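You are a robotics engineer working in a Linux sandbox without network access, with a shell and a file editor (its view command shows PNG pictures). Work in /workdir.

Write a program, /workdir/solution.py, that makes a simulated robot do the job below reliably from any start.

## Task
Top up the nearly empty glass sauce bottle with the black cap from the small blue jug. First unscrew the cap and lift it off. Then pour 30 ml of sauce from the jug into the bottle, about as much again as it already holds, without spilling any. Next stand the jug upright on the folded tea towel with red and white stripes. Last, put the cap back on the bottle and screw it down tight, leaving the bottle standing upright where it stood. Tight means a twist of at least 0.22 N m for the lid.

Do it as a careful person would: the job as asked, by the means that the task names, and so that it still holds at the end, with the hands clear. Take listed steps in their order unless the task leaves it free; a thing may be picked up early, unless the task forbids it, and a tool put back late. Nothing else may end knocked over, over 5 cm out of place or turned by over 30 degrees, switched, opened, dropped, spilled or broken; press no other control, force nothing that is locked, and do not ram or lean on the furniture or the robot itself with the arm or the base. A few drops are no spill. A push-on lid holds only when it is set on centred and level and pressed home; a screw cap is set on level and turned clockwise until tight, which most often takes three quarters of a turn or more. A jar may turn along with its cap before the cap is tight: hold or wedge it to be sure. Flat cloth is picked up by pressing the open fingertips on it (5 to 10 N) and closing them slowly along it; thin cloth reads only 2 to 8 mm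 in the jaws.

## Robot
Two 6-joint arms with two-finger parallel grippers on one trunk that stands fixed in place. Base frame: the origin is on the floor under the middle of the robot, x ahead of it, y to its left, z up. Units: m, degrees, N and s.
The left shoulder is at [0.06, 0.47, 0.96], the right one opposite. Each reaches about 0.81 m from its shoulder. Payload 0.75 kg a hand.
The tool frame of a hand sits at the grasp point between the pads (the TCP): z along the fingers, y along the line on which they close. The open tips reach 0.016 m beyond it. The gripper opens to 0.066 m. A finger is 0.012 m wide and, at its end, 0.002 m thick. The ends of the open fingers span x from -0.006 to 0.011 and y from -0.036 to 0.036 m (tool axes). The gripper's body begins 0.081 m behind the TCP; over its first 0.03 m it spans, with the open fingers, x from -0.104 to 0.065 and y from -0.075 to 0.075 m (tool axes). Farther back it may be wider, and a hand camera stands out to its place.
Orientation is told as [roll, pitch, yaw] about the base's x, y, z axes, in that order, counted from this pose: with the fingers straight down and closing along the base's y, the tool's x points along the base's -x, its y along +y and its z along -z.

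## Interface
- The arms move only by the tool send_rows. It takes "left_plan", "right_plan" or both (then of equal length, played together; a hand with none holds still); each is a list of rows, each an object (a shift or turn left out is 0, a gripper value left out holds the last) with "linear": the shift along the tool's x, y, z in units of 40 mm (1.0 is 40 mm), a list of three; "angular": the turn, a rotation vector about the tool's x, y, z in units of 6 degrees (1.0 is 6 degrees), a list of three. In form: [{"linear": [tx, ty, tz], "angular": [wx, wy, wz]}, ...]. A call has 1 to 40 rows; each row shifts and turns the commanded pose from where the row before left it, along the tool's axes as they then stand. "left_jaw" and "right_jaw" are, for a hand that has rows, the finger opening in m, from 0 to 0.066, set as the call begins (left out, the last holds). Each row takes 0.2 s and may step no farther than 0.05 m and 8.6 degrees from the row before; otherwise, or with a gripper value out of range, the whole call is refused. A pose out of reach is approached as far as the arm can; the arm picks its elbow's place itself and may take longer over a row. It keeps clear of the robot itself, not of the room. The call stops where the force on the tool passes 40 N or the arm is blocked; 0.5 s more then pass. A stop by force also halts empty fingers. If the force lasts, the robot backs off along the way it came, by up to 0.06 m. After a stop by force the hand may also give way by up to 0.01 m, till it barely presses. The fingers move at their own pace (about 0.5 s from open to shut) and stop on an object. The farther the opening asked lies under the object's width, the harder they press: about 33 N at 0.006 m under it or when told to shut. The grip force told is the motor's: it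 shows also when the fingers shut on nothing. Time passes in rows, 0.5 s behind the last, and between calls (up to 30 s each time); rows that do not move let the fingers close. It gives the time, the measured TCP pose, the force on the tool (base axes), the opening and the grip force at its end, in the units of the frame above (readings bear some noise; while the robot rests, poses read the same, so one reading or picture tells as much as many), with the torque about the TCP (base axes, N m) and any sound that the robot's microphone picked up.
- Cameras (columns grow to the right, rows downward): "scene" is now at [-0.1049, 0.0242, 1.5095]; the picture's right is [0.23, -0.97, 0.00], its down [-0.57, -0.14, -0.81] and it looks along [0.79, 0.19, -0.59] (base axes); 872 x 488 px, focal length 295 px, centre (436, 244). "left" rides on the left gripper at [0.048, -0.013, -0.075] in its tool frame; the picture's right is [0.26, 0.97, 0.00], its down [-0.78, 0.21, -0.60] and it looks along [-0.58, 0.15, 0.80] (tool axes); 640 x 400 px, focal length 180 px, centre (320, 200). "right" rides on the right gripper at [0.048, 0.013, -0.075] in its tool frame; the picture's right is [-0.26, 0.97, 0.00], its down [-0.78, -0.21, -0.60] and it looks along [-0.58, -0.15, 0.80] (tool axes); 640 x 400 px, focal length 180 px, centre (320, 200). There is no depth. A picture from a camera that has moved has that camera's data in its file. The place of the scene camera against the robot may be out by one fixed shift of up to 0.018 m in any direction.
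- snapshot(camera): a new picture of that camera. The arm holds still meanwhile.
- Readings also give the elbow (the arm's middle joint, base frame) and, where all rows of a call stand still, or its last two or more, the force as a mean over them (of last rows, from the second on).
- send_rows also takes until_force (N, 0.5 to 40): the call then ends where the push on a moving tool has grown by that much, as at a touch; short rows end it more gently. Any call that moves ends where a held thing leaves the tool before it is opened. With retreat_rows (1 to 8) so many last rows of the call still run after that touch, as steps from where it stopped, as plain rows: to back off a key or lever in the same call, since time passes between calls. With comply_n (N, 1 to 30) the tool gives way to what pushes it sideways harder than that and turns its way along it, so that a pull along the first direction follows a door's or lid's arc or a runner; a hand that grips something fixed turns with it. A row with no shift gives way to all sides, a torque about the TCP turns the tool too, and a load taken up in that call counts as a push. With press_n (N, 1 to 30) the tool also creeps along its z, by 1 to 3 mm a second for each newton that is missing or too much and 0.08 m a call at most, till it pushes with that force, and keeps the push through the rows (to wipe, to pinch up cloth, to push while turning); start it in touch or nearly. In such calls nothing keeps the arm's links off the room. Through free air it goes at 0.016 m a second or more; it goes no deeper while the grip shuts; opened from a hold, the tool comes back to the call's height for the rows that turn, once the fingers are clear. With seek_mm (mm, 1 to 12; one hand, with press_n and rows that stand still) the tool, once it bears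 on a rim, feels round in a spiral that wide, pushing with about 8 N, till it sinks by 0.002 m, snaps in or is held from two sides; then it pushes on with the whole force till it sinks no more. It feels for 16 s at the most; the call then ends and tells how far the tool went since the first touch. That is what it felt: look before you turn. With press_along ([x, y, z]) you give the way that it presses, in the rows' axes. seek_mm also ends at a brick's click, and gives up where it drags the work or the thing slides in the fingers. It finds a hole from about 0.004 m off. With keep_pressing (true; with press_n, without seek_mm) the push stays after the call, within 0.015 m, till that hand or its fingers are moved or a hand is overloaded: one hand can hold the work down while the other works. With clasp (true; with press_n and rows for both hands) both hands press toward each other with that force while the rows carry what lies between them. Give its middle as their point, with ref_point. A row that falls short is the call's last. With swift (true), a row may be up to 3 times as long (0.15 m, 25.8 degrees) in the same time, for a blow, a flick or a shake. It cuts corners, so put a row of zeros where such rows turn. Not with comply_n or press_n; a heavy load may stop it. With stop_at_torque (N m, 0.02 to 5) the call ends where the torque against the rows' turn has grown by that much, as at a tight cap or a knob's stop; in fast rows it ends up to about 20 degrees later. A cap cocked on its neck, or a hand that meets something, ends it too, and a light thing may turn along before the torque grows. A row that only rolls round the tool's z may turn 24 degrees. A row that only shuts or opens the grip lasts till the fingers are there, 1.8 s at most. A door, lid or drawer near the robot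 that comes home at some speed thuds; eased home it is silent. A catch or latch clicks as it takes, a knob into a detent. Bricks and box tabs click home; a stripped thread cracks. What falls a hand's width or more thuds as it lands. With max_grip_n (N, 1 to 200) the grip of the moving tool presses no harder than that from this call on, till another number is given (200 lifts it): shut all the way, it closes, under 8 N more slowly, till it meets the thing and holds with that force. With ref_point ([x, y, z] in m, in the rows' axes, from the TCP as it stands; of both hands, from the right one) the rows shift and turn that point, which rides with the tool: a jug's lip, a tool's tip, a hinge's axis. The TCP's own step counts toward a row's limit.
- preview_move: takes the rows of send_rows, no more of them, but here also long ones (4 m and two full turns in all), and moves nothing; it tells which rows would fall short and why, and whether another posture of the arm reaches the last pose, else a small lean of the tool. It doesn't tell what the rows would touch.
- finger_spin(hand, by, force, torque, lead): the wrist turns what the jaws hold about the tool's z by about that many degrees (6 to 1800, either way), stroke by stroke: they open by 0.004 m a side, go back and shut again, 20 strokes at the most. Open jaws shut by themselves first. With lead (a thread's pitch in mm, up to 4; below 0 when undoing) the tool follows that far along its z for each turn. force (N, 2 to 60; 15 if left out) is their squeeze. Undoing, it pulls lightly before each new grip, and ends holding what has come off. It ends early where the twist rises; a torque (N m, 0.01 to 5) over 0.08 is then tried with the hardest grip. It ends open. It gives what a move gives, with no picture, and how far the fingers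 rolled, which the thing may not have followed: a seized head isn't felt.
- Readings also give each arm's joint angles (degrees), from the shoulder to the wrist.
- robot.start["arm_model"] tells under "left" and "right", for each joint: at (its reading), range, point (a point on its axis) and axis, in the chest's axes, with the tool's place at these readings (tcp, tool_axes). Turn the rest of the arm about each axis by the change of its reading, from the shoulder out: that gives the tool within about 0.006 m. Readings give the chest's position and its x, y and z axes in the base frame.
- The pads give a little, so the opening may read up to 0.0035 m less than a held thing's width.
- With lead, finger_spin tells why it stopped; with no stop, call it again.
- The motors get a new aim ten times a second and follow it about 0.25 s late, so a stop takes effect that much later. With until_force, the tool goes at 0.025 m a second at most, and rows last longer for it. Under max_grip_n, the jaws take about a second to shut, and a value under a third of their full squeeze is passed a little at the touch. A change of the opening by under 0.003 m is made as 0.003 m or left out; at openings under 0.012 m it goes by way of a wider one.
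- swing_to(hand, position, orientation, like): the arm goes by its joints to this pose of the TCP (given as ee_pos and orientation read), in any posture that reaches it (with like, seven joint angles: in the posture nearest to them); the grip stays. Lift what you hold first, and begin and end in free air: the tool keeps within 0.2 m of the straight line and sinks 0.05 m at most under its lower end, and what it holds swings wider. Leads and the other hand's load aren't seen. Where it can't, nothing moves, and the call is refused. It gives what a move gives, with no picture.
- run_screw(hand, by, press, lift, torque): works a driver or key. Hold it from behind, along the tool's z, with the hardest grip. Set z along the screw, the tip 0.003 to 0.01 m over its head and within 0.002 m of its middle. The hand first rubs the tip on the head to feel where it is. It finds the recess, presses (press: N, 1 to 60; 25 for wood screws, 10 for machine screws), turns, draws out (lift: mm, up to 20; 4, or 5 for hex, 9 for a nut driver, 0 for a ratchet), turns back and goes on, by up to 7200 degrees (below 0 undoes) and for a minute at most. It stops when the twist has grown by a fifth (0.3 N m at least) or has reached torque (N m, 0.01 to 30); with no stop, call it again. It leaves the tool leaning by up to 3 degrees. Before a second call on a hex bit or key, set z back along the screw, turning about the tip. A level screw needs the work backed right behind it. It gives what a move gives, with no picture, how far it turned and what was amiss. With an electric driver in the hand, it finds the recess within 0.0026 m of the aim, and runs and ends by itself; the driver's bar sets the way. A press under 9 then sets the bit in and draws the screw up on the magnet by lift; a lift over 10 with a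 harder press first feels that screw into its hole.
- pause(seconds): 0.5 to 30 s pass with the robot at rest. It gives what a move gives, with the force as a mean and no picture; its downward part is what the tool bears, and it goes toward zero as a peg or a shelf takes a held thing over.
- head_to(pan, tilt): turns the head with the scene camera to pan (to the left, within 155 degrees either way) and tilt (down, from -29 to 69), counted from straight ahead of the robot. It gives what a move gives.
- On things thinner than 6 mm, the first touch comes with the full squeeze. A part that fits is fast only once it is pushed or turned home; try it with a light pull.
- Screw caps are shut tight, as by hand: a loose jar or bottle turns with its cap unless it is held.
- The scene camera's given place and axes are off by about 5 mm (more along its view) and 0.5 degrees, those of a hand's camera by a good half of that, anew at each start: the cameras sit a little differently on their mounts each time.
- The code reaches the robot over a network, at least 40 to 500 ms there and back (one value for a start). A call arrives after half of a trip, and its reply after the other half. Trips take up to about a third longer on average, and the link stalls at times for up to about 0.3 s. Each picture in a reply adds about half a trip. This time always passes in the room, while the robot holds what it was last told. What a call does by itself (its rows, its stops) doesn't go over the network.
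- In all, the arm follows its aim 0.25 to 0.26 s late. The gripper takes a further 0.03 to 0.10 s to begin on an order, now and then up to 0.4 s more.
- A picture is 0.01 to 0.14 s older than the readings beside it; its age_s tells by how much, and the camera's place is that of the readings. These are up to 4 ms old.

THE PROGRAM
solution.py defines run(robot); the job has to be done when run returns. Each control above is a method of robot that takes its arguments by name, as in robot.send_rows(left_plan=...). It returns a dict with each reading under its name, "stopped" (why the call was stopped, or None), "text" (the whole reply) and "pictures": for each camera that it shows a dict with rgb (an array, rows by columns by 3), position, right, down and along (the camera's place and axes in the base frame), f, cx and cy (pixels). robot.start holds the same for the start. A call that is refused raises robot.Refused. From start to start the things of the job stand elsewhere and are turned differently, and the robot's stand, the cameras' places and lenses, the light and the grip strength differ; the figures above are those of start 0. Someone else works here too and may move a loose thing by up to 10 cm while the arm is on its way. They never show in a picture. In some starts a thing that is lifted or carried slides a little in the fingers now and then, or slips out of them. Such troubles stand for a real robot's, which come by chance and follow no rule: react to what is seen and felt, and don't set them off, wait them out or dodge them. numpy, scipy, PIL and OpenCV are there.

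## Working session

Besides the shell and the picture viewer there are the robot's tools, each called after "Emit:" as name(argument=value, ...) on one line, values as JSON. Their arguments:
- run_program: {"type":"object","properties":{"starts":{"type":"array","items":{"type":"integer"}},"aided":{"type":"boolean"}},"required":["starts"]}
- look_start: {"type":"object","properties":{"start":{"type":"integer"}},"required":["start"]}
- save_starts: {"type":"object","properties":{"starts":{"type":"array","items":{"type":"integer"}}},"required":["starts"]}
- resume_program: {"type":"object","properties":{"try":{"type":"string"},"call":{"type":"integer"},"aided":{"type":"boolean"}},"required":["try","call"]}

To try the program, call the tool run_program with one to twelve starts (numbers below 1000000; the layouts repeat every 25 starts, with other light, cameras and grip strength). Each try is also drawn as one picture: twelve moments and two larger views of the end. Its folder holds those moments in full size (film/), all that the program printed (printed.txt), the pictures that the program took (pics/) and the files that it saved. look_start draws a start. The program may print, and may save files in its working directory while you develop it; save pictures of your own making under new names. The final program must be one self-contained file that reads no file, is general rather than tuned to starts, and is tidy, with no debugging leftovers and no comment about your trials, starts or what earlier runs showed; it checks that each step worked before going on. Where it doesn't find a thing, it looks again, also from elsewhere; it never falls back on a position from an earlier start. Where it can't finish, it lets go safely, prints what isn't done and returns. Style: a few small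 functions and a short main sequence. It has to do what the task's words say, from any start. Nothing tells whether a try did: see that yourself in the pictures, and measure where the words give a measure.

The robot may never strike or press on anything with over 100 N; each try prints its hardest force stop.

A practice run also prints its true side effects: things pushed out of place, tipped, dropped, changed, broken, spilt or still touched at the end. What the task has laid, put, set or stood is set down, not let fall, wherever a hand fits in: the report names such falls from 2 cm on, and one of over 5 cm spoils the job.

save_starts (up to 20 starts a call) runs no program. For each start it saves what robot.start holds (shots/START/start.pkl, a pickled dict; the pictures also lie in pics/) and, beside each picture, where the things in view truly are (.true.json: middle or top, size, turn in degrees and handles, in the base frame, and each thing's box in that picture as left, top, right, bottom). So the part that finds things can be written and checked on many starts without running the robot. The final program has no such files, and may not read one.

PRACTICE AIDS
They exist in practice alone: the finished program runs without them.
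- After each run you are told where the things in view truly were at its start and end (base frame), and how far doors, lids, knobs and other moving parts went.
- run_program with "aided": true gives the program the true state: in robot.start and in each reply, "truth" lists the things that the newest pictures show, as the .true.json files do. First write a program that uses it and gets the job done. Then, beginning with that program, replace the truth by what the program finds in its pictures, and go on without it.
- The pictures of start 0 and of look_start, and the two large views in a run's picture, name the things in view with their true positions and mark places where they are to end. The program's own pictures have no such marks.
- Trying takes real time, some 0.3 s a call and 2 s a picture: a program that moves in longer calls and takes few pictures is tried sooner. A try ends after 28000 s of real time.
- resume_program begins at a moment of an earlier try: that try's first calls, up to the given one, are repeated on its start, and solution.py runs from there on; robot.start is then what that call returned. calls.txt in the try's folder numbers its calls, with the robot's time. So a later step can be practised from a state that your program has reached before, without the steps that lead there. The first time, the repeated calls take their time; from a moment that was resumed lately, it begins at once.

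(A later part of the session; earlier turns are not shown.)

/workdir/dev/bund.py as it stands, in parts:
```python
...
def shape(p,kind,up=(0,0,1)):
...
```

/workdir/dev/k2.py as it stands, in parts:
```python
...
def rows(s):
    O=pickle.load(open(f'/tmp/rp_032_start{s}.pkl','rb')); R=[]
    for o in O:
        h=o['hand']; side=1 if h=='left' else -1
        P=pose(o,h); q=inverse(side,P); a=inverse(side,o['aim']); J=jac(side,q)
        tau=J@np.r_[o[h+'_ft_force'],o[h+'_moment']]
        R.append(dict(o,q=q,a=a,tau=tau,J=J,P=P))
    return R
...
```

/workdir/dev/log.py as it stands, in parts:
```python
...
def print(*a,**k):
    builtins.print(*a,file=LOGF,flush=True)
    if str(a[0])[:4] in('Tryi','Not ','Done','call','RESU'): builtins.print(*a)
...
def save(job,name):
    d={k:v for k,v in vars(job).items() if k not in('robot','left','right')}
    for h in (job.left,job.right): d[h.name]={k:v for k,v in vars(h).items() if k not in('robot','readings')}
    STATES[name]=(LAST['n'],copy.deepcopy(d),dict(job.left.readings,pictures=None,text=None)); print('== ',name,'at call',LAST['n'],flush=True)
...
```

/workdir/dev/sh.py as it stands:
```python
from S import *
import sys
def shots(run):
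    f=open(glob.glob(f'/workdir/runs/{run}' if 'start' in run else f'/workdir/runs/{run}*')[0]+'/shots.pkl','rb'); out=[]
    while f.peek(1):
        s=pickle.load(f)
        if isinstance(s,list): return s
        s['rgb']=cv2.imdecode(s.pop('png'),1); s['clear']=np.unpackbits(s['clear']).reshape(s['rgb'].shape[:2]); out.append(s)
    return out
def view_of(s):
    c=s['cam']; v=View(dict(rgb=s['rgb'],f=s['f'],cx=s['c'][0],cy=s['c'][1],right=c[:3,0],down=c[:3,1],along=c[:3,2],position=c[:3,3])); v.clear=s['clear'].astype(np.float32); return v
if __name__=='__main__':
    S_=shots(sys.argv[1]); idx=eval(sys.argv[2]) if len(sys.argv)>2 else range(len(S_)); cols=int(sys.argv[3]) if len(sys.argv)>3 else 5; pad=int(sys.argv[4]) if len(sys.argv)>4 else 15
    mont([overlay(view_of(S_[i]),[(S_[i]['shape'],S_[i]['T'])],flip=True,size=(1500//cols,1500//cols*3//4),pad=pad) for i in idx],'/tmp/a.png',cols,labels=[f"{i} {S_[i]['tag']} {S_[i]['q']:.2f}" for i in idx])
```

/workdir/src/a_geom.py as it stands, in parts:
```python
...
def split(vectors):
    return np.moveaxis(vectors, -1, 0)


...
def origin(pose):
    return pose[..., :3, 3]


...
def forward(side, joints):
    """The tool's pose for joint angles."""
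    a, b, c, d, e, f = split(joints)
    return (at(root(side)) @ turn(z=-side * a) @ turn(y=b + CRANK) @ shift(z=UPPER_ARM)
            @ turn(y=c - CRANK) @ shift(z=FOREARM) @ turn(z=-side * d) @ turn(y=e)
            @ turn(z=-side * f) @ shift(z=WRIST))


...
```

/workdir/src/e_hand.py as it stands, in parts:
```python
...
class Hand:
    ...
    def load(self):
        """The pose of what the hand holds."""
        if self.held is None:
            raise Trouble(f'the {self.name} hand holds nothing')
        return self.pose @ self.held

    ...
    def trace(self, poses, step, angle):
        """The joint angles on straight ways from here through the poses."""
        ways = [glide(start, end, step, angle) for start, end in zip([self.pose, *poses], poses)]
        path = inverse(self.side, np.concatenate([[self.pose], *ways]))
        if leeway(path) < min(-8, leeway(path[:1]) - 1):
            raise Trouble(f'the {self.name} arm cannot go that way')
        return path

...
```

```bash
cd /workdir/dev; export OMP_NUM_THREADS=1 OPENBLAS_NUM_THREADS=1; cat > k6.py <<'EOF'
from sh import *
D=pickle.load(open('/tmp/gauges.pkl','rb'))
for k in D:
    G=D[k]; T=pickle.load(open(f'../runs/032_start{k}/trace.pkl','rb')); tm={int(l.split()[0]):l.split()[2:] for l in open(f'../runs/032_start{k}/times.txt')}
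    out=[]; last=None
    for t in T[G[0]['n']-14:G[-1]['n']+6]:
        j=[x for x in t.get('truth') or [] if x['name']=='cream jug']
        if 'clock' in t:
            if last: out.append(f"{t['name'][0]}{float(tm[t['n']][0])/(t['clock']-last):.1f}")
            last=t['clock']
        else: out.append(f"|{j and j[0]['tilt']}|")
    print(k,*out)
EOF
python3 k6.py
```

```text
10 s2.8 s2.4 s2.7 |17| s2.4 s2.5 |17| s2.3 s2.6 |30| s2.6 |30| |30| s1.1 p2.4 |33| s4.3 p6.7 |37| s6.3 p6.7 |40| s6.5 s8.7 p7.2 |44| s8.0 s9.3 p8.0 |47| s7.6 p9.5 |51| s7.7 p9.4 |54| s9.8 p9.1 |58| s8.8 p7.7 |61| s6.5 p7.4 |65| s6.5 p6.5 |68| s6.1 p6.2 |72| s5.1 p7.0 |75| s6.6 p6.4 |79| s4.6 p6.6 |82| s5.0 p5.4 |86| s5.3 s5.6 p5.3 s4.7 s3.0 s3.1
12 s2.8 s2.6 s2.9 |21| s2.5 |21| s2.4 s2.7 s2.5 |30| s2.4 |30| |30| s1.0 s2.5 p2.4 |33| s2.3 s2.5 s2.8 p2.3 |36| s4.0 p6.3 |40| s6.1 p5.4 |43| s6.3 p9.6 |47| s4.3 s4.4 s4.5 s4.5 p4.2 |51| s5.3 s8.9 p7.8 |54| s6.8 s7.8 s8.8 s8.9 p8.3 |58| s6.6 s6.6 s6.9 s6.8 p6.7 |62| s6.6 s7.2 s7.2 p7.3 |65| s5.2 s8.8 s8.2 p7.7 |69| s4.8 s6.8 p6.1 |72| s3.8 p7.0 |76| s6.6 p7.4 |79| s4.7 p6.8 |83| s4.1 s7.2 s6.7 s6.7 p5.8 |86| s7.7 s10.8 s10.1 s8.6 p9.1 s8.8
3 |5| s2.4 s2.8 s2.8 s2.7 |20| s2.3 |20| s2.2 |27| s2.5 |27| |27| s0.7 s3.1 p2.5 |30| s2.4 p2.3 |34| s2.0 p1.6 |37| s2.3 p4.9 |41| s5.1 p6.6 |44| s5.2 p7.5 |47| s5.8 p9.5 |51| s8.5 p10.6 |54| s7.7 p7.9 |58| s5.4 s9.4 p8.0 |61| s7.4 p8.6 |62| s7.4 p8.7 |64| s4.9 p7.8 |66| s3.9 p3.7 |68| s5.6 p7.6 |70| s6.7 s6.1 s7.4 p6.4 |73| s3.8 s7.5 s7.5 p6.6 |75| s3.9 p7.7 |77| s7.0 p8.0 |79| s7.0 s7.8 s8.2 p7.6 |82| s4.8 s7.4 s7.0 p5.3 |84| s3.7 s6.2 p4.8 |85| s5.0 p5.5 s5.2 s3.4 s2.9 s2.9
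39 s3.4 s3.0 s3.2 |23| s2.9 s3.0 |23| s2.8 s3.3 |29| s2.7 |29| |29| s1.3 p2.8 |33| s2.2 p2.7 |37| s3.5 p6.3 |40| s5.2 p5.4 |43| s5.4 p6.8 |46| s6.4 s7.8 p7.9 |50| s6.9 p8.5 |54| s6.5 p7.6 |57| s5.0 p10.6 |60| s8.0 p8.3 |64| s4.4 p7.3 |67| s4.5 p7.6 |70| s4.4 p7.7 |73| s4.4 p7.5 |77| s4.8 p8.6 |80| s6.3 p6.7 |83| s5.6 p4.7 s5.3 s3.4 s3.5 s3.0
47 |5| s2.7 s3.2 s2.6 s2.7 |28| s2.3 |28| s2.6 |33| s2.4 |33| |33| s1.2 s2.4 p2.5 |34| s2.0 s2.7 p3.0 |37| s3.5 p6.1 |41| s5.7 p6.7 |44| s6.0 p6.9 |47| s6.7 p9.1 |51| s4.3 s4.5 p3.9 |55| s5.1 p8.3 |58| s6.1 p8.1 |61| s4.2 p5.6 |65| s3.7 p3.5 |68| s3.7 s6.5 p6.0 |72| s3.2 p4.2 |75| s3.0 p4.7 |79| s3.9 p5.6 |82| s3.5 p6.4 |86| s4.1 p4.1 s4.0 s3.1 s2.9 s3.0
6 s2.7 s2.9 |21| s2.3 |21| s2.5 s3.1 s2.8 s2.4 |29| s2.3 |29| |29| s0.8 s2.6 p2.1 |32| s2.4 p2.2 |35| s3.6 s6.1 s4.0 s4.4 p4.9 |39| s4.5 s5.9 p5.6 |42| s5.9 p6.6 |46| s6.7 p8.1 |49| s7.5 p8.9 |52| s6.8 s8.5 p8.6 |56| s7.9 p8.4 |60| s7.4 p8.3 |63| s6.7 s6.4 p6.7 |66| s5.6 p7.1 |70| s5.4 p7.7 |73| s5.5 p6.1 |76| s5.0 p6.7 |80| s4.6 p6.5 |83| s4.9 s4.1 p3.9 s4.5 s2.7 s2.9
7 |1| s2.4 s2.9 s2.5 s2.8 |21| s2.4 |21| s2.3 |29| s2.3 |29| |29| s1.1 s2.6 p2.6 |33| s2.3 p2.3 |36| s3.7 p7.3 |39| s5.7 p6.3 |43| s6.1 p7.8 |46| s7.9 p9.7 |49| s8.5 p8.6 |53| s8.2 p10.3 |56| s8.2 p7.9 |60| s8.9 p8.0 |63| s5.2 s8.2 p8.1 |67| s6.5 p6.4 |71| s6.2 p7.6 |74| s6.5 p6.6 |78| s5.9 s7.1 s7.0 s6.8 p5.7 |81| s4.3 s6.9 s6.8 s6.4 p5.4 |84| s5.0 p4.7 s5.0 s3.1 s3.0 s3.0
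```

```bash
cd /workdir/dev; export OMP_NUM_THREADS=1 OPENBLAS_NUM_THREADS=1; for s in 12 47 3 10; do echo == $s; grep -n "aligned\|gauge\|track" ../runs/032_start$s/log.txt | head -22 | cut -c1-190; done
```

```text
== 12
57:[121] aligned lip [ -6.7   0.1 251.9] [ -4.5 -19.6 259.6] [-3. 20. -2.] hot s[450 -49 999]y5.0t0 cream[ 377  -64 1141]y171.0t21
62:[127] aligned lip [ -1.8  -1.4 200.7] [ -0.3   4.2 190.2] [-2. 31.  1.] hot s[450 -49 999]y5.0t0 cream[ 375  -46 1091]y173.0t30
63:[128] #38 gauge 22.0 {'tilt': 30.0} lean 30.7 lip [ -0.3   4.2 190.2] hot s[450 -49 999]y5.0t0 cream[ 375  -46 1091]y173.0t30
64:[128] #39 pour/trickle/track q0.44 [-1 -1  0] [ 0 -1  0] 
65:[132] #40 gauge 23.6 {'tilt': 33.5, 'error': -2.0, 'missing': 30.0} lean 33.4 lip [  5.6  -1.  192.6] hot s[450 -49 999]y5.0t0 cream[ 382  -48 1097]y172.0t33
66:[132] #41 pour/trickle/track q0.41 [0 1 0] [ 0 -1  0] 
67:[137] #42 gauge 23.4 {'tilt': 37.0, 'error': -2.0, 'missing': 27.6} lean 37.0 lip [  5.2  -1.  189. ] hot s[450 -49 999]y5.0t0 cream[ 381  -48 1098]y171.0t36
68:[137] #43 pour/trickle/track q0.42 [0 1 0] [ 0 -1  0] 
69:[140] #44 gauge 23.2 {'tilt': 40.5, 'error': -2.0, 'missing': 27.9} lean 40.4 lip [  4.9  -0.8 187.1] hot s[450 -49 999]y5.0t0 cream[ 380  -47 1100]y171.0t40
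70:[140] #45 pour/trickle/track q0.40 [ 0  1 -1] [ 0 -1  0] 
71:[143] #46 gauge 23.6 {'tilt': 44.0, 'error': -2.0, 'missing': 28.2} lean 43.9 lip [  5.3  -0.4 185.7] hot s[450 -49 999]y5.0t0 cream[ 380  -47 1103]y171.0t43
72:[143] #47 pour/trickle/track q0.40 [ 0  1 -1] [ 0 -1  0] 
73:[146] #48 gauge 25.4 {'tilt': 47.5, 'error': -2.0, 'missing': 27.6} lean 47.2 lip [  5.8  -0.1 184.8] hot s[450 -49 999]y5.0t0 cream[ 381  -47 1107]y170.0t47
74:[146] #49 pour/trickle/track q0.41 [ 0  0 -1] [0 0 0] 
75:[152] #50 gauge 25.6 {'tilt': 51.0, 'error': -2.0, 'missing': 24.9} lean 51.3 lip [  5.4  -0.7 179.2] hot s[450 -49 999]y5.0t0 cream[ 381  -47 1107]y169.0t51
76:[152] #51 pour/trickle/track q0.41 [0 0 0] [-1  1  0] 
77:[156] #52 gauge 30.0 {'tilt': 54.5, 'error': -2.0, 'missing': 24.6} lean 54.4 lip [  4.    0.7 183.2] hot s[450 -49 999]y5.0t0 cream[ 381  -46 1116]y168.0t54
78:[156] #53 pour/trickle/track q0.41 [0 0 0] [0 1 0] 
79:[162] #54 gauge 30.4 {'tilt': 58.0, 'error': -2.0, 'missing': 17.9} lean 58.1 lip [  5.9   0.4 180.9] hot s[450 -49 999]y5.0t0 cream[ 384  -47 1119]y167.0t58
80:[162] #55 pour/trickle/track q0.41 [ 0 -1  1] [-1  1  1] 
81:[168] #56 gauge 30.4 {'tilt': 61.5, 'error': -2.0, 'missing': 17.3} lean 61.5 lip [  4.1   0.6 183.4] hot s[450 -49 999]y5.0t0 cream[ 384  -47 1126]y166.0t62
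82:[168] #57 pour/trickle/track q0.37 [ 0 -1  1] [-1  0  1] 
== 47
83:[195] aligned lip [ -7.7   0.3 252.4] [-14.  -16.9 248.4] [-4. 22. -1.] hot s[347 -89 999]y-31.0t0 cream[ 269 -123 1140]y-174.0t28
88:[199] aligned lip [ -1.6  -0.6 201.3] [ -0.3  11.9 199.9] [-7. 31.  3.] hot s[347 -89 999]y-31.0t0 cream[ 273 -103 1102]y-174.0t33
89:[200] #52 gauge 24.6 {'tilt': 30.0} lean 32.1 lip [ -0.3  11.9 199.9] hot s[347 -89 999]y-31.0t0 cream[ 272 -103 1102]y-174.0t33
90:[200] #53 pour/trickle/track q0.43 [-1  0  0] [-1  0  1] 
91:[204] #54 gauge 24.4 {'tilt': 33.5, 'error': 0.6, 'missing': 30.0} lean 33.5 lip [  5.    0.6 191.2] hot s[347 -89 999]y-31.0t0 cream[ 278 -105 1095]y-175.0t34
92:[204] #55 pour/trickle/track q0.52 [-1  2 -1] [-2 -1  1] 
93:[208] #56 gauge 24.2 {'tilt': 37.0, 'error': 0.6, 'missing': 30.3} lean 37.2 lip [  4.8   0.5 187.2] hot s[347 -89 999]y-31.0t0 cream[ 278 -105 1097]y-176.0t37
94:[208] #57 pour/trickle/track q0.56 [-1  3  0] [-2 -1  1] 
95:[211] #58 gauge 24.2 {'tilt': 40.5, 'error': 0.6, 'missing': 30.6} lean 40.5 lip [  4.6  -0.1 185.3] hot s[347 -89 999]y-31.0t0 cream[ 278 -105 1100]y-176.0t41
96:[211] #59 pour/trickle/track q0.54 [-1  3  0] [-2 -1  1] 
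97:[214] #60 gauge 24.0 {'tilt': 44.0, 'error': 0.6, 'missing': 30.6} lean 44.0 lip [  5.5  -0.3 183. ] hot s[347 -89 999]y-31.0t0 cream[ 278 -105 1101]y-177.0t44
98:[214] #61 pour/trickle/track q0.56 [-1  3  0] [-2 -1  1] 
99:[217] #62 gauge 24.6 {'tilt': 47.5, 'error': 0.6, 'missing': 30.9} lean 47.1 lip [  4.8  -0.  183.8] hot s[347 -89 999]y-31.0t0 cream[ 278 -105 1106]y-177.0t47
100:[217] #63 pour/trickle/track q0.55 [-1  3  0] [-2 -1  1] 
101:[220] #64 gauge 29.4 {'tilt': 51.0, 'error': 0.6, 'missing': 30.0} lean 50.9 lip [  5.9   0.2 183.1] hot s[347 -89 999]y-31.0t0 cream[ 280 -104 1110]y-179.0t51
102:[220] #65 pour/trickle/track q0.56 [-1  3  0] [-1 -1  1] 
103:[224] #66 gauge 29.6 {'tilt': 54.5, 'error': 0.6, 'missing': 22.8} lean 54.6 lip [  4.5   1.1 181.6] hot s[347 -89 999]y-31.0t0 cream[ 279 -104 1114]y-180.0t55
104:[224] #67 pour/trickle/track q0.55 [0 2 0] [-1 -1  1] 
105:[227] #68 gauge 34.4 {'tilt': 58.0, 'error': 0.6, 'missing': 22.5} lean 57.7 lip [  4.4   0.3 184. ] hot s[347 -89 999]y-31.0t0 cream[ 280 -104 1120]y179.0t58
106:[227] #69 pour/trickle/track q0.51 [-1  1  0] [-1 -1  1] 
107:[230] #70 gauge 34.8 {'tilt': 61.5, 'error': 0.6, 'missing': 15.2} lean 61.3 lip [  3.3   1.  183.6] hot s[347 -89 999]y-31.0t0 cream[ 281 -103 1125]y178.0t61
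108:[230] #71 pour/trickle/track q0.50 [0 1 0] [-1 -1  1] 
== 3
61:[128] aligned lip [ -7.    1.4 250.8] [  7.1 -11.4 253.2] [-4. 23. -1.] hot s[ 348  -47 1016]y-114.0t0 cream[ 282  -60 1150]y173.0t20
69:[132] aligned lip [ -2.3  -0.1 201.7] [ -6.7   0.3 194.9] [ 2. 30.  0.] hot s[ 348  -47 1016]y-114.0t0 cream[ 268  -47 1106]y175.0t27
70:[133] #45 gauge 18.4 {'tilt': 30.0} lean 30.1 lip [ -6.7   0.3 194.9] hot s[ 348  -47 1016]y-114.0t0 cream[ 268  -47 1106]y175.0t27
71:[133] #46 pour/trickle/track q0.34 [1 0 0] [ 0 -1  0] 
72:[137] #47 gauge 18.6 {'tilt': 33.5, 'error': -5.6, 'missing': 30.0} lean 33.5 lip [  3.7   1.4 190.1] hot s[ 348  -47 1016]y-114.0t0 cream[ 277  -48 1104]y174.0t30
73:[137] #48 pour/trickle/track q0.30 [ 0  0 -2] [-1  0  1] 
74:[140] #49 gauge 19.0 {'tilt': 37.0, 'error': -5.6, 'missing': 29.7} lean 36.9 lip [  4.3  -0.3 189.6] hot s[ 348  -47 1016]y-114.0t0 cream[ 276  -49 1109]y173.0t34
75:[140] #50 pour/trickle/track q0.32 [ 1  0 -2] [ 0 -1  0] 
76:[143] #51 gauge 17.6 {'tilt': 40.5, 'error': -5.6, 'missing': 29.1} lean 40.3 lip [  4.   -0.8 187.4] hot s[ 348  -47 1016]y-114.0t0 cream[ 274  -49 1112]y172.0t37
77:[143] #52 pour/trickle/track q0.31 [-1  0  0] [ 0 -1  1] 
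78:[146] #53 gauge 18.2 {'tilt': 44.0, 'error': -5.6, 'missing': 31.2} lean 43.5 lip [  4.1  -0.1 184.5] hot s[ 348  -47 1016]y-114.0t0 cream[ 275  -49 1113]y172.0t41
79:[146] #54 pour/trickle/track q0.30 [-1  0 -1] [-1  0  1] 
80:[149] #55 gauge 17.8 {'tilt': 47.5, 'error': -5.6, 'missing': 30.3} lean 47.1 lip [  3.5  -0.6 184. ] hot s[ 348  -47 1016]y-114.0t0 cream[ 275  -49 1118]y171.0t44
81:[149] #56 pour/trickle/track q0.32 [ 1  0 -1] [ 0 -1  0] 
82:[152] #57 gauge 19.6 {'tilt': 51.0, 'error': -5.6, 'missing': 30.9} lean 50.5 lip [  4.6  -0.2 185.1] hot s[ 348  -47 1016]y-114.0t0 cream[ 276  -49 1122]y170.0t47
83:[152] #58 pour/trickle/track q0.35 [ 0  0 -3] [ 0 -1  0] 
84:[155] #59 gauge 22.6 {'tilt': 54.5, 'error': -5.6, 'missing': 28.2} lean 53.8 lip [  4.4  -0.5 184.9] hot s[ 348  -47 1016]y-114.0t0 cream[ 276  -49 1129]y169.0t51
85:[155] #60 pour/trickle/track q0.33 [ 0 -1  1] [0 0 1] 
86:[158] #61 gauge 30.8 {'tilt': 58.0, 'error': -5.6, 'missing': 23.7} lean 57.4 lip [  5.6  -0.2 184.8] hot s[ 348  -47 1016]y-114.0t0 cream[ 279  -49 1132]y168.0t54
87:[158] #62 pour/trickle/track q0.33 [ 0 -1 -1] [-1  0  1] 
88:[161] #63 gauge 35.0 {'tilt': 61.5, 'error': -5.6, 'missing': 11.3} lean 60.8 lip [  6.1   0.9 185.3] hot s[ 348  -47 1016]y-114.0t0 cream[ 279  -47 1138]y166.0t58
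89:[161] #64 pour/trickle/track q0.32 [-1  0  1] [0 0 1] 
== 10
70:[145] aligned lip [ -7.4  -1.7 251.7] [  0.1 -17.3 269.3] [-7. 16. -8.] hot s[ 351 -109  999]y-37.0t0 cream[ 300 -160 1151]y-158.0t17
75:[150] aligned lip [ -3.9   0.1 199.4] [  1.3   0.5 197.5] [-1. 30. -1.] hot s[ 351 -109  999]y-37.0t0 cream[ 287 -151 1095]y-148.0t30
76:[151] #45 gauge 20.4 {'tilt': 30.0} lean 30.1 lip [  1.3   0.5 197.5] hot s[ 351 -109  999]y-37.0t0 cream[ 287 -151 1096]y-148.0t30
77:[151] #46 pour/trickle/track q0.50 [0 1 0] [0 0 0] 
78:[154] #47 gauge 20.8 {'tilt': 33.5, 'error': -3.6, 'missing': 30.0} lean 33.4 lip [  4.7   0.8 191.5] hot s[ 351 -109  999]y-37.0t0 cream[ 290 -150 1093]y-147.0t33
79:[154] #48 pour/trickle/track q0.52 [0 2 0] [0 1 0] 
80:[157] #49 gauge 21.0 {'tilt': 37.0, 'error': -3.6, 'missing': 29.4} lean 37.0 lip [  5.4   0.2 188.4] hot s[ 351 -109  999]y-37.0t0 cream[ 290 -150 1096]y-148.0t37
81:[157] #50 pour/trickle/track q0.50 [0 1 0] [-1  0  1] 
82:[160] #51 gauge 21.4 {'tilt': 40.5, 'error': -3.6, 'missing': 29.1} lean 40.4 lip [  5.4   0.7 185.6] hot s[ 351 -109  999]y-37.0t0 cream[ 289 -150 1097]y-147.0t40
83:[160] #52 pour/trickle/track q0.52 [0 3 0] [-1  0  1] 
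84:[164] #53 gauge 22.6 {'tilt': 44.0, 'error': -3.6, 'missing': 28.5} lean 44.3 lip [  5.   -0.3 181.9] hot s[ 351 -109  999]y-37.0t0 cream[ 289 -150 1099]y-147.0t44
85:[164] #54 pour/trickle/track q0.49 [-1  3  1] [0 1 1] 
86:[168] #55 gauge 25.6 {'tilt': 47.5, 'error': -3.6, 'missing': 26.7} lean 47.5 lip [  5.5  -0.2 181.3] hot s[ 351 -109  999]y-37.0t0 cream[ 291 -149 1102]y-146.0t47
87:[168] #56 pour/trickle/track q0.48 [0 3 1] [0 0 0] 
88:[171] #57 gauge 28.8 {'tilt': 51.0, 'error': -3.6, 'missing': 22.1} lean 51.2 lip [  4.5   0.3 181. ] hot s[ 351 -109  999]y-37.0t0 cream[ 290 -149 1107]y-146.0t51
89:[171] #58 pour/trickle/track q0.48 [0 3 0] [0 0 0] 
90:[174] #59 gauge 31.8 {'tilt': 54.5, 'error': -3.6, 'missing': 17.3} lean 54.5 lip [  4.7   0.8 181.5] hot s[ 351 -109  999]y-37.0t0 cream[ 291 -148 1112]y-145.0t54
91:[174] #60 pour/trickle/track q0.47 [0 2 0] [0 0 0] 
92:[177] #61 gauge 31.6 {'tilt': 58.0, 'error': -3.6, 'missing': 12.8} lean 57.8 lip [  5.2   1.2 183.1] hot s[ 351 -109  999]y-37.0t0 cream[ 291 -146 1117]y-144.0t58
93:[177] #62 pour/trickle/track q0.49 [-1  2  0] [0 0 0] 
94:[180] #63 gauge 31.4 {'tilt': 61.5, 'error': -3.6, 'missing': 13.1} lean 61.3 lip [  4.8   0.8 182.2] hot s[ 351 -109  999]y-37.0t0 cream[ 292 -145 1121]y-143.0t61
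95:[180] #64 pour/trickle/track q0.50 [0 2 0] [0 0 0] 
```

```bash
cd /workdir/dev; export OMP_NUM_THREADS=1 OPENBLAS_NUM_THREADS=1; cat > k7.py <<'EOF'
from k2 import *
for s in eval(sys.argv[1]):
    R=[r for r in rows(s) if 'trickle' in r['who']][:16]; print('==',s); q0=R[0]['q']
    for r in R:
        goal=r['a']-r['bias']; G=forward(-1,goal)
        print(r['n'],len(r['rows']),'goal',goal,'err',(r['q']-goal),'bias',r['bias'][:3],'mm',origin(r['P']-G)*1000)
EOF
python3 k7.py "[12,7,3]"
```

```text
== 12
129 7 goal [ 40.4    4.33  92.62  61.85  52.38 -74.25] err [-0.24 -0.04  0.36  0.08  0.1  -0.27] bias [-0.52 -1.3  -0.09] mm [ 0.7  -1.74 -2.12]
130 5 goal [ 40.4    4.33  92.62  61.85  52.38 -74.25] err [-0.11 -0.07 -0.17 -0.18 -0.01  0.23] bias [-0.28 -1.26 -0.45] mm [ 1.1  -0.64  1.38]
133 7 goal [ 39.75   5.18  90.93  62.04  54.83 -70.91] err [-0.07 -0.06 -0.22 -0.02  0.13  0.24] bias [-0.28 -1.26 -0.45] mm [ 0.32 -0.27  1.96]
134 5 goal [ 39.75   5.18  90.93  62.04  54.83 -70.91] err [ 0.1  -0.    0.32 -0.09 -0.15 -0.26] bias [-0.21 -1.19 -0.23] mm [-0.68  0.03 -2.34]
135 5 goal [ 39.75   5.18  90.93  62.04  54.83 -70.91] err [-0.15 -0.04 -0.02 -0.01  0.11 -0.03] bias [-0.31 -1.19 -0.55] mm [ 0.72 -0.87  0.36]
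138 7 goal [ 39.1    6.13  89.04  62.29  57.31 -67.52] err [-0.05 -0.13  0.06  0.   -0.11  0.04] bias [-0.31 -1.19 -0.55] mm [ 0.34 -0.52  0.81]
141 7 goal [ 38.41   7.2   87.    62.66  59.78 -64.15] err [-0.1  -0.06 -0.16  0.06  0.   -0.01] bias [-0.31 -1.19 -0.55] mm [ 0.75 -0.34  1.72]
144 7 goal [ 37.75   8.27  84.61  62.97  62.35 -60.42] err [-0.12  0.11 -0.4  -0.12  0.23 -0.06] bias [-0.31 -1.19 -0.55] mm [ 1.06 -0.31  1.3 ]
147 7 goal [ 37.06   9.5   81.98  63.39  64.92 -56.65] err [ 0.07 -0.42  0.27 -0.17  0.    0.03] bias [-0.31 -1.19 -0.55] mm [-1.89 -0.94  1.28]
148 5 goal [ 37.06   9.5   81.98  63.39  64.92 -56.65] err [-0.15  0.48 -0.73  0.03  0.19 -0.01] bias [-0.38 -0.78 -0.82] mm [2.71 0.76 0.68]
149 5 goal [ 37.06   9.5   81.98  63.39  64.92 -56.65] err [ 0.16  0.44  0.21  0.11 -0.17 -0.12] bias [-0.23 -1.26 -0.09] mm [ 0.21  1.76 -4.72]
150 5 goal [ 37.06   9.5   81.98  63.39  64.92 -56.65] err [-0.14  0.23  0.21  0.04  0.06 -0.16] bias [-0.38 -1.69 -0.3 ] mm [ 1.11 -0.44 -3.32]
153 7 goal [ 36.37  10.83  79.21  63.94  67.45 -52.83] err [-0.19 -0.77  0.26 -0.28 -0.1   0.11] bias [-0.38 -1.69 -0.3 ] mm [-0.51 -3.08  4.13]
154 5 goal [ 36.37  10.83  79.21  63.94  67.45 -52.83] err [ 0.03  0.06 -0.08  0.04  0.19 -0.2 ] bias [-0.19 -0.92 -0.56] mm [-0.61  0.22  0.03]
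157 7 goal [ 35.69  12.23  76.56  64.68  69.82 -49.19] err [ 0.03 -0.12 -0.25 -0.02  0.21 -0.03] bias [-0.19 -0.92 -0.56] mm [-1.01 -0.15  2.5 ]
158 5 goal [ 35.69  12.23  76.56  64.68  69.82 -49.19] err [ 0.05  0.34  0.02  0.06 -0.25 -0.17] bias [-0.22 -0.8  -0.31] mm [ 1.39  1.25 -2.7 ]
== 7
133 8 goal [ 47.25  -1.98 101.37  63.85  62.3  -85.05] err [-0.05  0.18 -0.3  -0.36 -0.3   0.24] bias [-0.24 -1.13 -0.5 ] mm [ 2.44  0.7  -0.25]
134 5 goal [ 47.25  -1.98 101.37  63.85  62.3  -85.05] err [-0.04  0.24  0.1   0.27  0.17 -0.34] bias [-0.19 -1.3  -0.19] mm [-0.16  0.3  -1.75]
137 7 goal [ 46.59  -0.84  99.41  64.09  64.81 -81.71] err [ 0.1  -0.32  0.31 -0.06 -0.09 -0.04] bias [-0.19 -1.3  -0.19] mm [-1.56 -0.85  0.22]
140 7 goal [ 46.04   0.17  97.85  64.54  67.07 -78.6 ] err [ 0.06 -0.19  0.23 -0.04  0.05 -0.2 ] bias [-0.19 -1.3  -0.19] mm [-1.35 -0.71 -0.15]
143 7 goal [ 45.43   1.3   96.    65.03  69.41 -75.36] err [ 0.02 -0.   -0.06 -0.11 -0.02 -0.09] bias [-0.19 -1.3  -0.19] mm [0.06 0.05 0.06]
146 7 goal [ 44.82   2.47  93.76  65.51  71.88 -71.77] err [-0.02 -0.24  0.24  0.13 -0.06 -0.53] bias [-0.19 -1.3  -0.19] mm [-0.64 -0.69  0.74]
149 7 goal [ 44.24   3.68  91.55  66.14  74.22 -68.24] err [ 0.03 -0.15  0.11 -0.05 -0.03 -0.42] bias [-0.19 -1.3  -0.19] mm [-0.59 -0.4   0.25]
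152 7 goal [ 43.61   5.06  89.09  66.87  76.57 -64.63] err [ 0.09 -0.13  0.22  0.08 -0.24 -0.57] bias [-0.19 -1.3  -0.19] mm [-0.65  0.22 -0.08]
155 7 goal [ 43.02   6.49  86.71  67.73  78.77 -61.09] err [-0.   -0.24  0.18 -0.1   0.07 -0.43] bias [-0.19 -1.3  -0.19] mm [-0.95 -1.02  0.45]
158 7 goal [ 42.44   7.99  84.36  68.71  80.85 -57.61] err [ 0.   -0.22  0.29  0.22 -0.1  -0.82] bias [-0.19 -1.3  -0.19] mm [-0.79 -0.39  0.68]
161 8 goal [ 41.87   9.53  81.91  69.78  82.85 -54.04] err [ 0.04 -0.19 -0.06 -0.06  0.13 -0.59] bias [-0.19 -1.3  -0.19] mm [-1.06 -0.59  1.51]
164 8 goal [ 41.36  11.03  79.75  70.97  84.64 -50.64] err [ 0.04  0.01 -0.52 -0.26 -0.09 -0.59] bias [-0.19 -1.3  -0.19] mm [0.62 0.52 1.94]
165 5 goal [ 41.36  11.03  79.75  70.97  84.64 -50.64] err [-0.01  0.01  0.24  0.06 -0.04 -0.05] bias [-0.23 -1.31  0.32] mm [-0.08 -0.08 -1.16]
168 7 goal [ 40.78  12.79  77.07  72.22  86.47 -46.95] err [-0.   -0.23  0.39 -0.08  0.09 -0.05] bias [-0.23 -1.31  0.32] mm [-1.17 -1.11 -0.63]
171 7 goal [ 40.31  14.36  74.89  73.57  88.02 -43.48] err [-0.02 -0.3   0.48 -0.06 -0.07 -0.11] bias [-0.23 -1.31  0.32] mm [-0.88 -1.   -0.49]
174 7 goal [ 39.79  16.16  72.31  74.98  89.56 -39.81] err [-0.1  -0.19  0.26  0.01  0.02 -0.18] bias [-0.23 -1.31  0.32] mm [-0.05 -1.02  0.16]
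== 3
134 7 goal [ 51.87  -9.37 104.7   54.62  44.59 -65.44] err [-0.27  0.24 -0.41 -0.4   0.37  0.17] bias [-0.49 -1.02 -0.81] mm [ 2.24 -0.3  -0.03]
135 5 goal [ 51.87  -9.37 104.7   54.62  44.59 -65.44] err [ 0.05  0.18 -0.05  0.17  0.21 -0.31] bias [-0.22 -1.26 -0.41] mm [-0.76  0.7  -0.93]
138 7 goal [ 50.96  -8.66 102.93  55.34  47.39 -62.65] err [-0.09 -0.17  0.18  0.38 -0.01 -0.5 ] bias [-0.22 -1.26 -0.41] mm [-0.26 -0.61  0.75]
141 7 goal [ 50.17  -8.02 101.35  56.16  49.96 -59.89] err [-0.03 -0.28  0.22  0.12 -0.07 -0.3 ] bias [-0.22 -1.26 -0.41] mm [-0.58 -0.96  0.84]
144 7 goal [ 49.01  -7.03  99.78  57.43  52.61 -57.76] err [ 0.03 -0.28  0.52  0.46 -0.4  -0.97] bias [-0.22 -1.26 -0.41] mm [-0.66 -0.51 -0.2 ]
147 8 goal [ 47.89  -5.98  97.62  58.36  55.47 -54.97] err [ 0.05 -0.41  0.55  0.27 -0.3  -0.71] bias [-0.22 -1.26 -0.41] mm [-1.35 -1.04  0.19]
150 7 goal [ 46.96  -5.07  95.73  59.37  58.04 -52.15] err [-0.11 -0.25  0.22  0.3  -0.03 -0.79] bias [-0.22 -1.26 -0.41] mm [-0.33 -0.94  1.16]
153 8 goal [ 45.98  -3.98  93.32  60.3   60.76 -48.97] err [ 0.03 -0.38  0.4   0.09 -0.34 -0.74] bias [-0.22 -1.26 -0.41] mm [-0.69 -0.87  0.63]
156 8 goal [ 44.92  -2.8   91.35  61.56  63.22 -46.32] err [-0.16 -0.2   0.26  0.34 -0.16 -0.91] bias [-0.22 -1.26 -0.41] mm [ 0.53 -0.85  0.84]
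159 8 goal [ 43.95  -1.61  89.25  62.8   65.6  -43.43] err [-0.04 -0.02 -0.06  0.17 -0.21 -0.75] bias [-0.22 -1.26 -0.41] mm [0.79 0.27 1.22]
162 6 goal [ 43.35  -0.87  88.23  63.52  66.78 -42.22] err [-0.1  -0.41  0.28  0.36 -0.08 -1.2 ] bias [-0.22 -1.26 -0.41] mm [-0.87 -1.28  2.32]
163 5 goal [ 43.35  -0.87  88.23  63.52  66.78 -42.22] err [-0.07  0.15 -0.19  0.08  0.04  0.24] bias [-0.12 -0.85 -0.69] mm [0.93 0.32 0.32]
166 6 goal [ 42.78  -0.12  87.01  64.3   68.08 -40.55] err [ 0.04  0.1  -0.16 -0.3  -0.16  0.31] bias [-0.12 -0.85 -0.69] mm [ 0.98  0.48 -0.51]
169 6 goal [ 42.29   0.55  86.02  65.04  69.18 -39.13] err [-0.03  0.16 -0.14 -0.22 -0.17  0.1 ] bias [-0.12 -0.85 -0.69] mm [ 1.57  0.49 -0.8 ]
172 6 goal [ 41.75   1.23  85.3   65.85  70.15 -38.05] err [-0.02  0.2  -0.41 -0.37 -0.01  0.34] bias [-0.12 -0.85 -0.69] mm [1.48 0.44 0.05]
175 6 goal [ 41.19   2.08  83.9   66.59  71.39 -36.32] err [ 0.11  0.16 -0.44 -0.39 -0.23  0.12] bias [-0.12 -0.85 -0.69] mm [1.12 1.11 0.55]
```

```bash
cd /workdir/dev; export OMP_NUM_THREADS=1 OPENBLAS_NUM_THREADS=1; cat > k8.py <<'EOF'
import pickle,sys,numpy as np
T=pickle.load(open(f'/workdir/runs/{sys.argv[1]}/trace.pkl','rb')); h=sys.argv[4]
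for t in T[int(sys.argv[2])-1:int(sys.argv[3])]:
    if 'clock' in t:
        l=[x for x in t.get('truth') or [] if x['name']=='lid' and x['centre'][0]<.78]
        print(t['n'],t['clock'],t['who'][-40:],(t.get('stopped') or '')[:20],t.get(h+'_ee_pos'),t.get(h+'_orientation'),t.get(h+'_ft_force'),t.get(h+'_grip_width'),t.get(h+'_grasp_force'),l and l[0]['centre'])
EOF
python3 k8.py 032_start10 184 213 left | grep -v "pause\|trickle"; python3 k8.py 032_start39 262 290 left | grep -v "pause\|trickle"; for s in 10 39; do python3 - <<EOF
import pickle
T=pickle.load(open('/workdir/runs/032_start$s/trace.pkl','rb')); last=None
for t in T:
    w=t.get('left_grip_width')
    if w and (last is None or abs(w-last)>.0006): print((t['n'],w),end=' '); last=w
print()
EOF
done
```

```text
202 535.2 pour/leave/steer/move/follow/send  [0.267, -0.0149, 1.0754] [52.7, 11.0, -174.6] [0.5, 0.5, 0.6] 0.0281 33.0 [0.271, -0.031, 1.055]
203 536.8 pour/leave/steer/move/follow/send  [0.267, -0.0149, 1.0754] [52.7, 11.0, -174.6] [-0.7, 0.0, -0.8] 0.0281 32.5 [0.271, -0.031, 1.055]
204 538.8 pour/leave  [0.267, -0.0149, 1.0754] [52.7, 11.0, -174.6] [0.3, -0.4, 0.3] 0.0281 32.8 [0.271, -0.031, 1.055]
205 544.2 pour/leave/move/follow/send  [0.267, -0.0149, 1.0754] [52.7, 11.0, -174.6] [-0.4, 1.0, -0.8] 0.0281 33.3 [0.271, -0.031, 1.055]
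206 549.0 pour/leave/park/haul/move/follow/send  [0.267, -0.0148, 1.0755] [52.7, 11.0, -174.6] [-0.1, -0.1, -0.7] 0.0281 33.3 [0.271, -0.031, 1.055]
207 551.5 pour/leave/travel/swing/follow/send  [0.2548, 0.0096, 1.1708] [53.8, 12.4, -174.2] [1.4, -2.5, 1.6] 0.0281 33.2 [0.262, -0.006, 1.15]
208 560.1 pour/leave/travel/swing/follow/send  [0.2981, 0.4725, 1.1638] [-1.0, -2.1, -0.1] [11.8, -1.0, 8.4] 0.0281 33.2 [0.299, 0.474, 1.14]
209 561.5 pour/leave/travel/swing/follow/send  [0.2972, 0.4729, 1.1633] [-1.0, -1.8, 0.1] [-4.5, -0.1, -5.1] 0.0281 32.3 [0.298, 0.474, 1.14]
211 571.5 pour/travel/swing/follow/send stopped in row 18 (l [0.3939, 0.2854, 1.1806] [10.1, -12.8, -81.5] [8.1, -4.0, 10.8] 0.0 25.3 [0.388, 0.296, 0.923]
212 576.1 pour/leave/travel/swing/follow/send  [0.2963, 0.4701, 1.1643] [-0.5, -1.5, 0.4] [-0.6, -0.6, -1.8] 0.0 24.9 [0.388, 0.296, 0.923]
272 830.2 pour/leave/steer/move/follow/send  [0.2905, 0.0266, 1.08] [51.5, 9.1, -175.1] [0.5, -1.1, -0.4] 0.0283 31.8 [0.294, 0.011, 1.071]
273 832.7 pour/leave  [0.2905, 0.0266, 1.08] [51.5, 9.1, -175.1] [0.9, -0.5, -1.0] 0.0283 32.7 [0.294, 0.011, 1.071]
274 838.4 pour/leave/move/follow/send  [0.2905, 0.0266, 1.0801] [51.5, 9.1, -175.1] [0.2, 0.0, -0.2] 0.0283 32.4 [0.294, 0.011, 1.071]
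275 842.5 pour/leave/park/haul/move/follow/send  [0.2905, 0.0266, 1.0801] [51.5, 9.1, -175.1] [0.4, -0.5, -0.5] 0.0283 31.9 [0.294, 0.011, 1.071]
276 845.4 pour/leave/travel/swing/follow/send  [0.2743, 0.0522, 1.1703] [52.6, 10.6, -174.9] [2.6, -4.8, 2.3] 0.0283 32.2 [0.278, 0.036, 1.162]
277 854.5 pour/leave/travel/swing/follow/send  [0.2981, 0.4743, 1.1649] [-0.8, -2.0, 0.1] [1.3, 0.4, 0.7] 0.0283 32.1 [0.297, 0.475, 1.148]
279 871.5 pour/travel/swing/follow/send  [0.2632, 0.0283, 1.155] [30.3, 7.3, -178.4] [-6.7, 14.0, -8.5] 0.028 31.4 [0.268, 0.014, 1.139]
280 873.1 pour/travel/swing/follow/send  [0.2636, 0.0273, 1.1547] [30.5, 7.4, -178.4] [4.1, -9.0, 8.5] 0.028 31.7 [0.268, 0.013, 1.138]
282 881.2 pour/move/follow/send  [0.2633, 0.0277, 1.1538] [30.5, 7.4, -178.4] [2.9, -5.3, 4.2] 0.028 31.5 [0.268, 0.013, 1.138]
283 887.0 pour/steer/move/follow/send  [0.2633, 0.0278, 1.1537] [30.5, 7.4, -178.4] [2.6, -3.0, 2.3] 0.028 31.5 [0.268, 0.013, 1.138]
284 888.9 pour/steer/move/follow/send  [0.2633, 0.0278, 1.1538] [30.5, 7.4, -178.4] [2.0, -2.9, 2.4] 0.028 31.3 [0.268, 0.013, 1.138]
285 890.9 pour/steer/move/follow/send  [0.2633, 0.0279, 1.1538] [30.5, 7.4, -178.4] [1.8, -3.0, 1.4] 0.028 31.6 [0.268, 0.013, 1.138]
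286 894.0 r/align/align/look/look/move/follow/send  [0.2877, 0.0259, 1.0769] [51.5, 10.0, -175.5] [-0.2, 0.7, -5.8] 0.028 30.7 [0.291, 0.007, 1.065]
288 899.6 r/align/align/look/look/move/follow/send stopped in row 9 (le [0.297, 0.0103, 1.1577] [30.2, 5.8, -178.6] [5.2, -5.7, 5.9] 0.0 25.9 [0.269, -0.14, 0.924]
289 902.7 pour/leave/move/follow/send  [0.2967, 0.0102, 1.1573] [30.2, 5.7, -178.6] [3.7, -4.4, 4.4] 0.0 25.1 [0.265, -0.143, 0.923]
290 906.9 pour/leave/park/haul/move/follow/send  [0.2965, 0.0103, 1.1571] [30.1, 5.7, -178.6] [3.4, -3.3, 2.2] 0.0 25.8 [0.265, -0.143, 0.923]
(2, 0.0661) (8, 0.0238) (21, 0.0658) (36, 0.0592) (40, 0.0661) (53, 0.0589) (58, 0.058) (71, 0.0661) (76, 0.0481) (90, 0.0284) 
(2, 0.066) (9, 0.023) (20, 0.066) (36, 0.0595) (40, 0.0655) (53, 0.061) (56, 0.059) (57, 0.058) (67, 0.066) (72, 0.048) (86, 0.0285) 
```

```bash
cd /workdir/runs; for d in *; do f=$d/log.txt; [ -f $f ] || f=$d/printed.txt; grep -H "left the tool\|slid in" $f 2>/dev/null | grep -v "^[^ ]*Trying.*left the tool" | sed 's/stopped in row/row/; s/; the commanded.*//' | cut -c1-170; done; ls | sed 's/_start/ /' | awk '{a[$1]=a[$1]" "$2} END{for(k in a) print k":"a[k]}' | sort | tail -22; grep -l "left the tool" */calls.txt | head -3
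```

```text
008_start0/printed.txt:STOP row 6 (left hand): the held thing left the tool
024_start0/printed.txt:[20] move_jug/carry/move/follow/send ['row 5 (left hand): the held thing left the tool
024_start0/printed.txt:<run_path>.Trouble: the left hand was stopped: row 5 (left hand): the held thing left the tool
029_start2/printed.txt:Trying to stand the jug where the right hand can take its handle: what the left hand lifted slid in its fingers.
029_start6/printed.txt:Trying to take up the bottle: what the left hand lifted slid in its fingers.
029_start6/printed.txt:Trying to take up the bottle: what the left hand lifted slid in its fingers.
029_start7/printed.txt:[297] screw_on/roll/send ['row 16 (left hand): the held thing left the tool
032_start10/log.txt:[39] move_jug/hoist/climb/follow/send ['row 8 (left hand): the held thing left the tool
032_start10/log.txt:[211] pour/travel/swing/follow/send ['heard: thud, thud', 'row 18 (left hand): the held thing left the tool
032_start16/log.txt:[48] move_jug/lift_off/climb/follow/send ['row 13 (left hand): the held thing left the tool
032_start39/log.txt:[39] move_jug/hoist/climb/follow/send ['row 9 (left hand): the held thing left the tool
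032_start39/log.txt:[288] pour/align/align/look/look/move/follow/send ['heard: thud', 'row 9 (left hand): the held thing left the tool
032_start47/log.txt:Trying to stand the jug where the right hand can take its handle: what the left hand lifted slid in its fingers.
032_start47/log.txt:[370] give_up/put_down/set_down/lower/climb/follow/send ['heard: thud, thud', 'row 8 (left hand): the held thing left the tool
032_start6/log.txt:Trying to pour 30 ml into the bottle: what the right hand lifted slid in its fingers.
011: 0
012: 0 7
013: 0 7
014: 12 15
015: 12
016: 12
017: 12
018: 12
019: 12
020: 0
021: 0
022: 0
023: 0 12
024: 0
025: 16 3 6
026: 16 3 6
027: 0 1 16 2 4 5 8 9
028: 11 21 22 28 3
029: 0 1 11 13 2 4 6 7
030: 0 1 13 7
031: 0 1 10 12 14 16 17 18 21 24 3 5
032: 0 10 12 15 16 21 3 34 39 47 6 7
```

View /workdir/runs/032_start10/film.png

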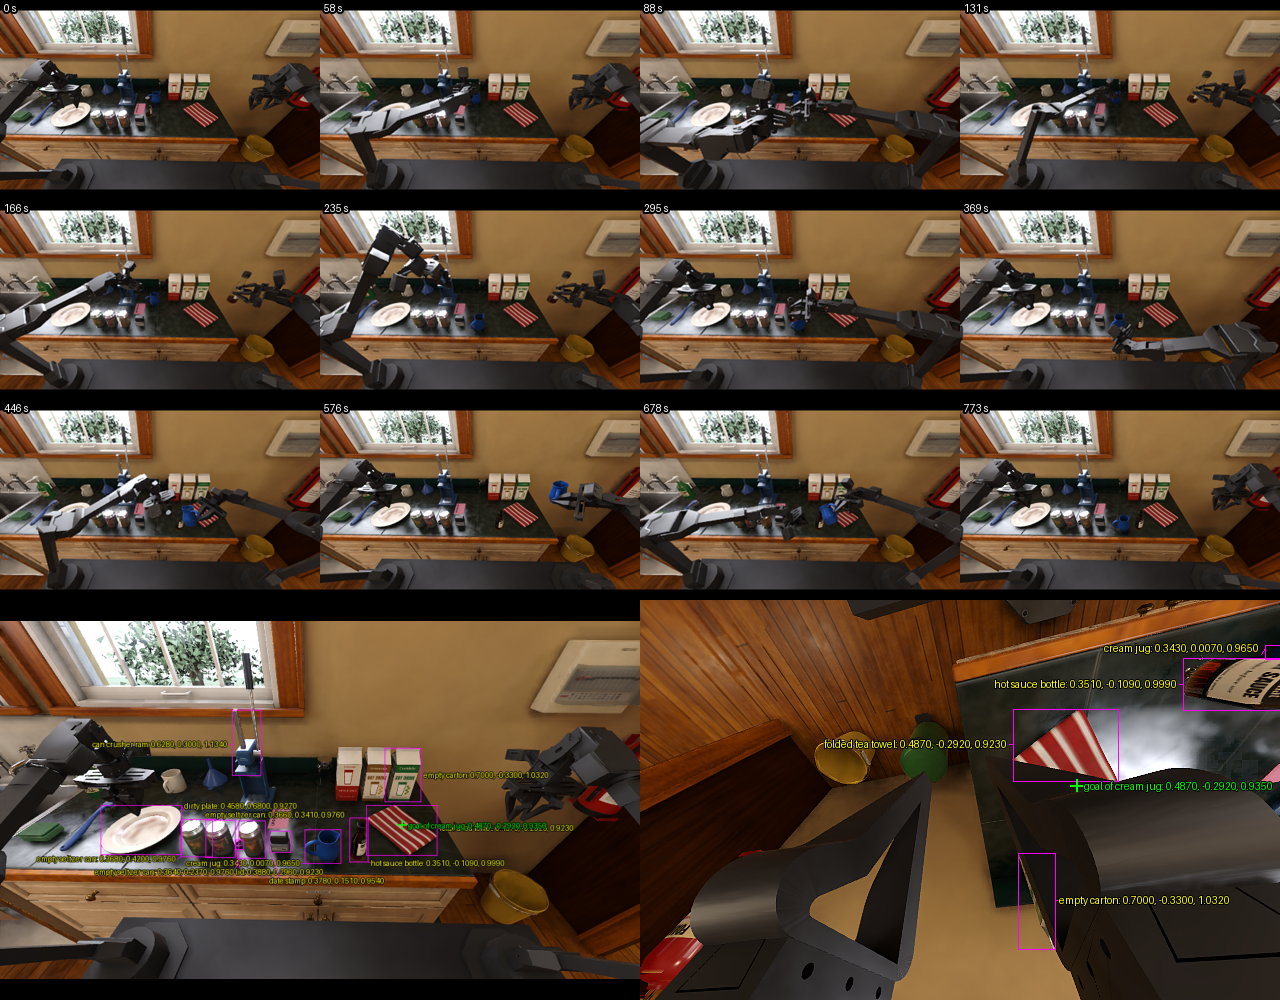

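```bash
cd /workdir/dev; export OMP_NUM_THREADS=1 OPENBLAS_NUM_THREADS=1; cat > k9.py <<'EOF'
from sh import *
rows=[]
for k in sys.argv[1:]:
    S_=[s for s in shots(f'032_start{k}') if s['tag'] in('gauge','stereo','unscrew') and s['rgb'].shape[0]==400 and abs(s['readings']['left_grip_width']-.0283)<.001]
    pick=[S_[i] for i in np.linspace(0,len(S_)-1,6).astype(int)]; print(k,[s['n'] for s in pick])
    rows.append(np.hstack([cv2.resize(np.clip(s['rgb'][140:260,250:390]*1.8,0,255).astype(np.uint8),None,fx=1.8,fy=1.8) for s in pick]))
Image.fromarray(np.vstack(rows)).save('/tmp/a.png')
EOF
python3 k9.py 10 39 12 47; for s in 10 39 12 47 7; do python3 - <<EOF
import pickle,numpy as np
T=pickle.load(open('/workdir/runs/032_start$s/trace.pkl','rb')); last=None
for t in T:
    l=[x for x in t.get('truth') or [] if x['name']=='lid' and x['centre'][0]<.78]
    if l and 'left_ee_pos' in t and t['left_ee_pos'][1]>.46 and abs(t['left_grip_width']-.0283)<.001:
        d=((np.array(l[0]['centre'])-t['left_ee_pos'])*1000).round(),l[0].get('tilt')
        if last is None or np.abs(d[0]-last).max()>1.5: print(t['n'],*d,end=' | '); last=d[0]
print()
EOF
done
```

```text
10 [91, 150, 160, 174, 186, 201]
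39 [87, 159, 187, 221, 247, 287]
12 [72, 156, 220, 264, 313, 356]
47 [140, 214, 243, 291, 317, 347]
95 [  1.   1. -20.] 2 | 208 [  1.   2. -24.] 2 | 
91 [ -1.   2. -14.] 1 | 277 [ -1.   1. -17.] 1 | 
76 [  2.  -2. -15.] 2 | 287 [ -0.  -2. -18.] 2 | 370 [ -2.  -3. -19.] 2 | 
144 [  1.  -5. -16.] 4 | 259 [  2.  -4. -18.] 4 | 279 [  1.  -4. -21.] 4 | 366 [  3.  -5. -20.] 4 | 
78 [  0.   4. -14.] 2 | 349 [  1.   3. -16.] 2 | 
```

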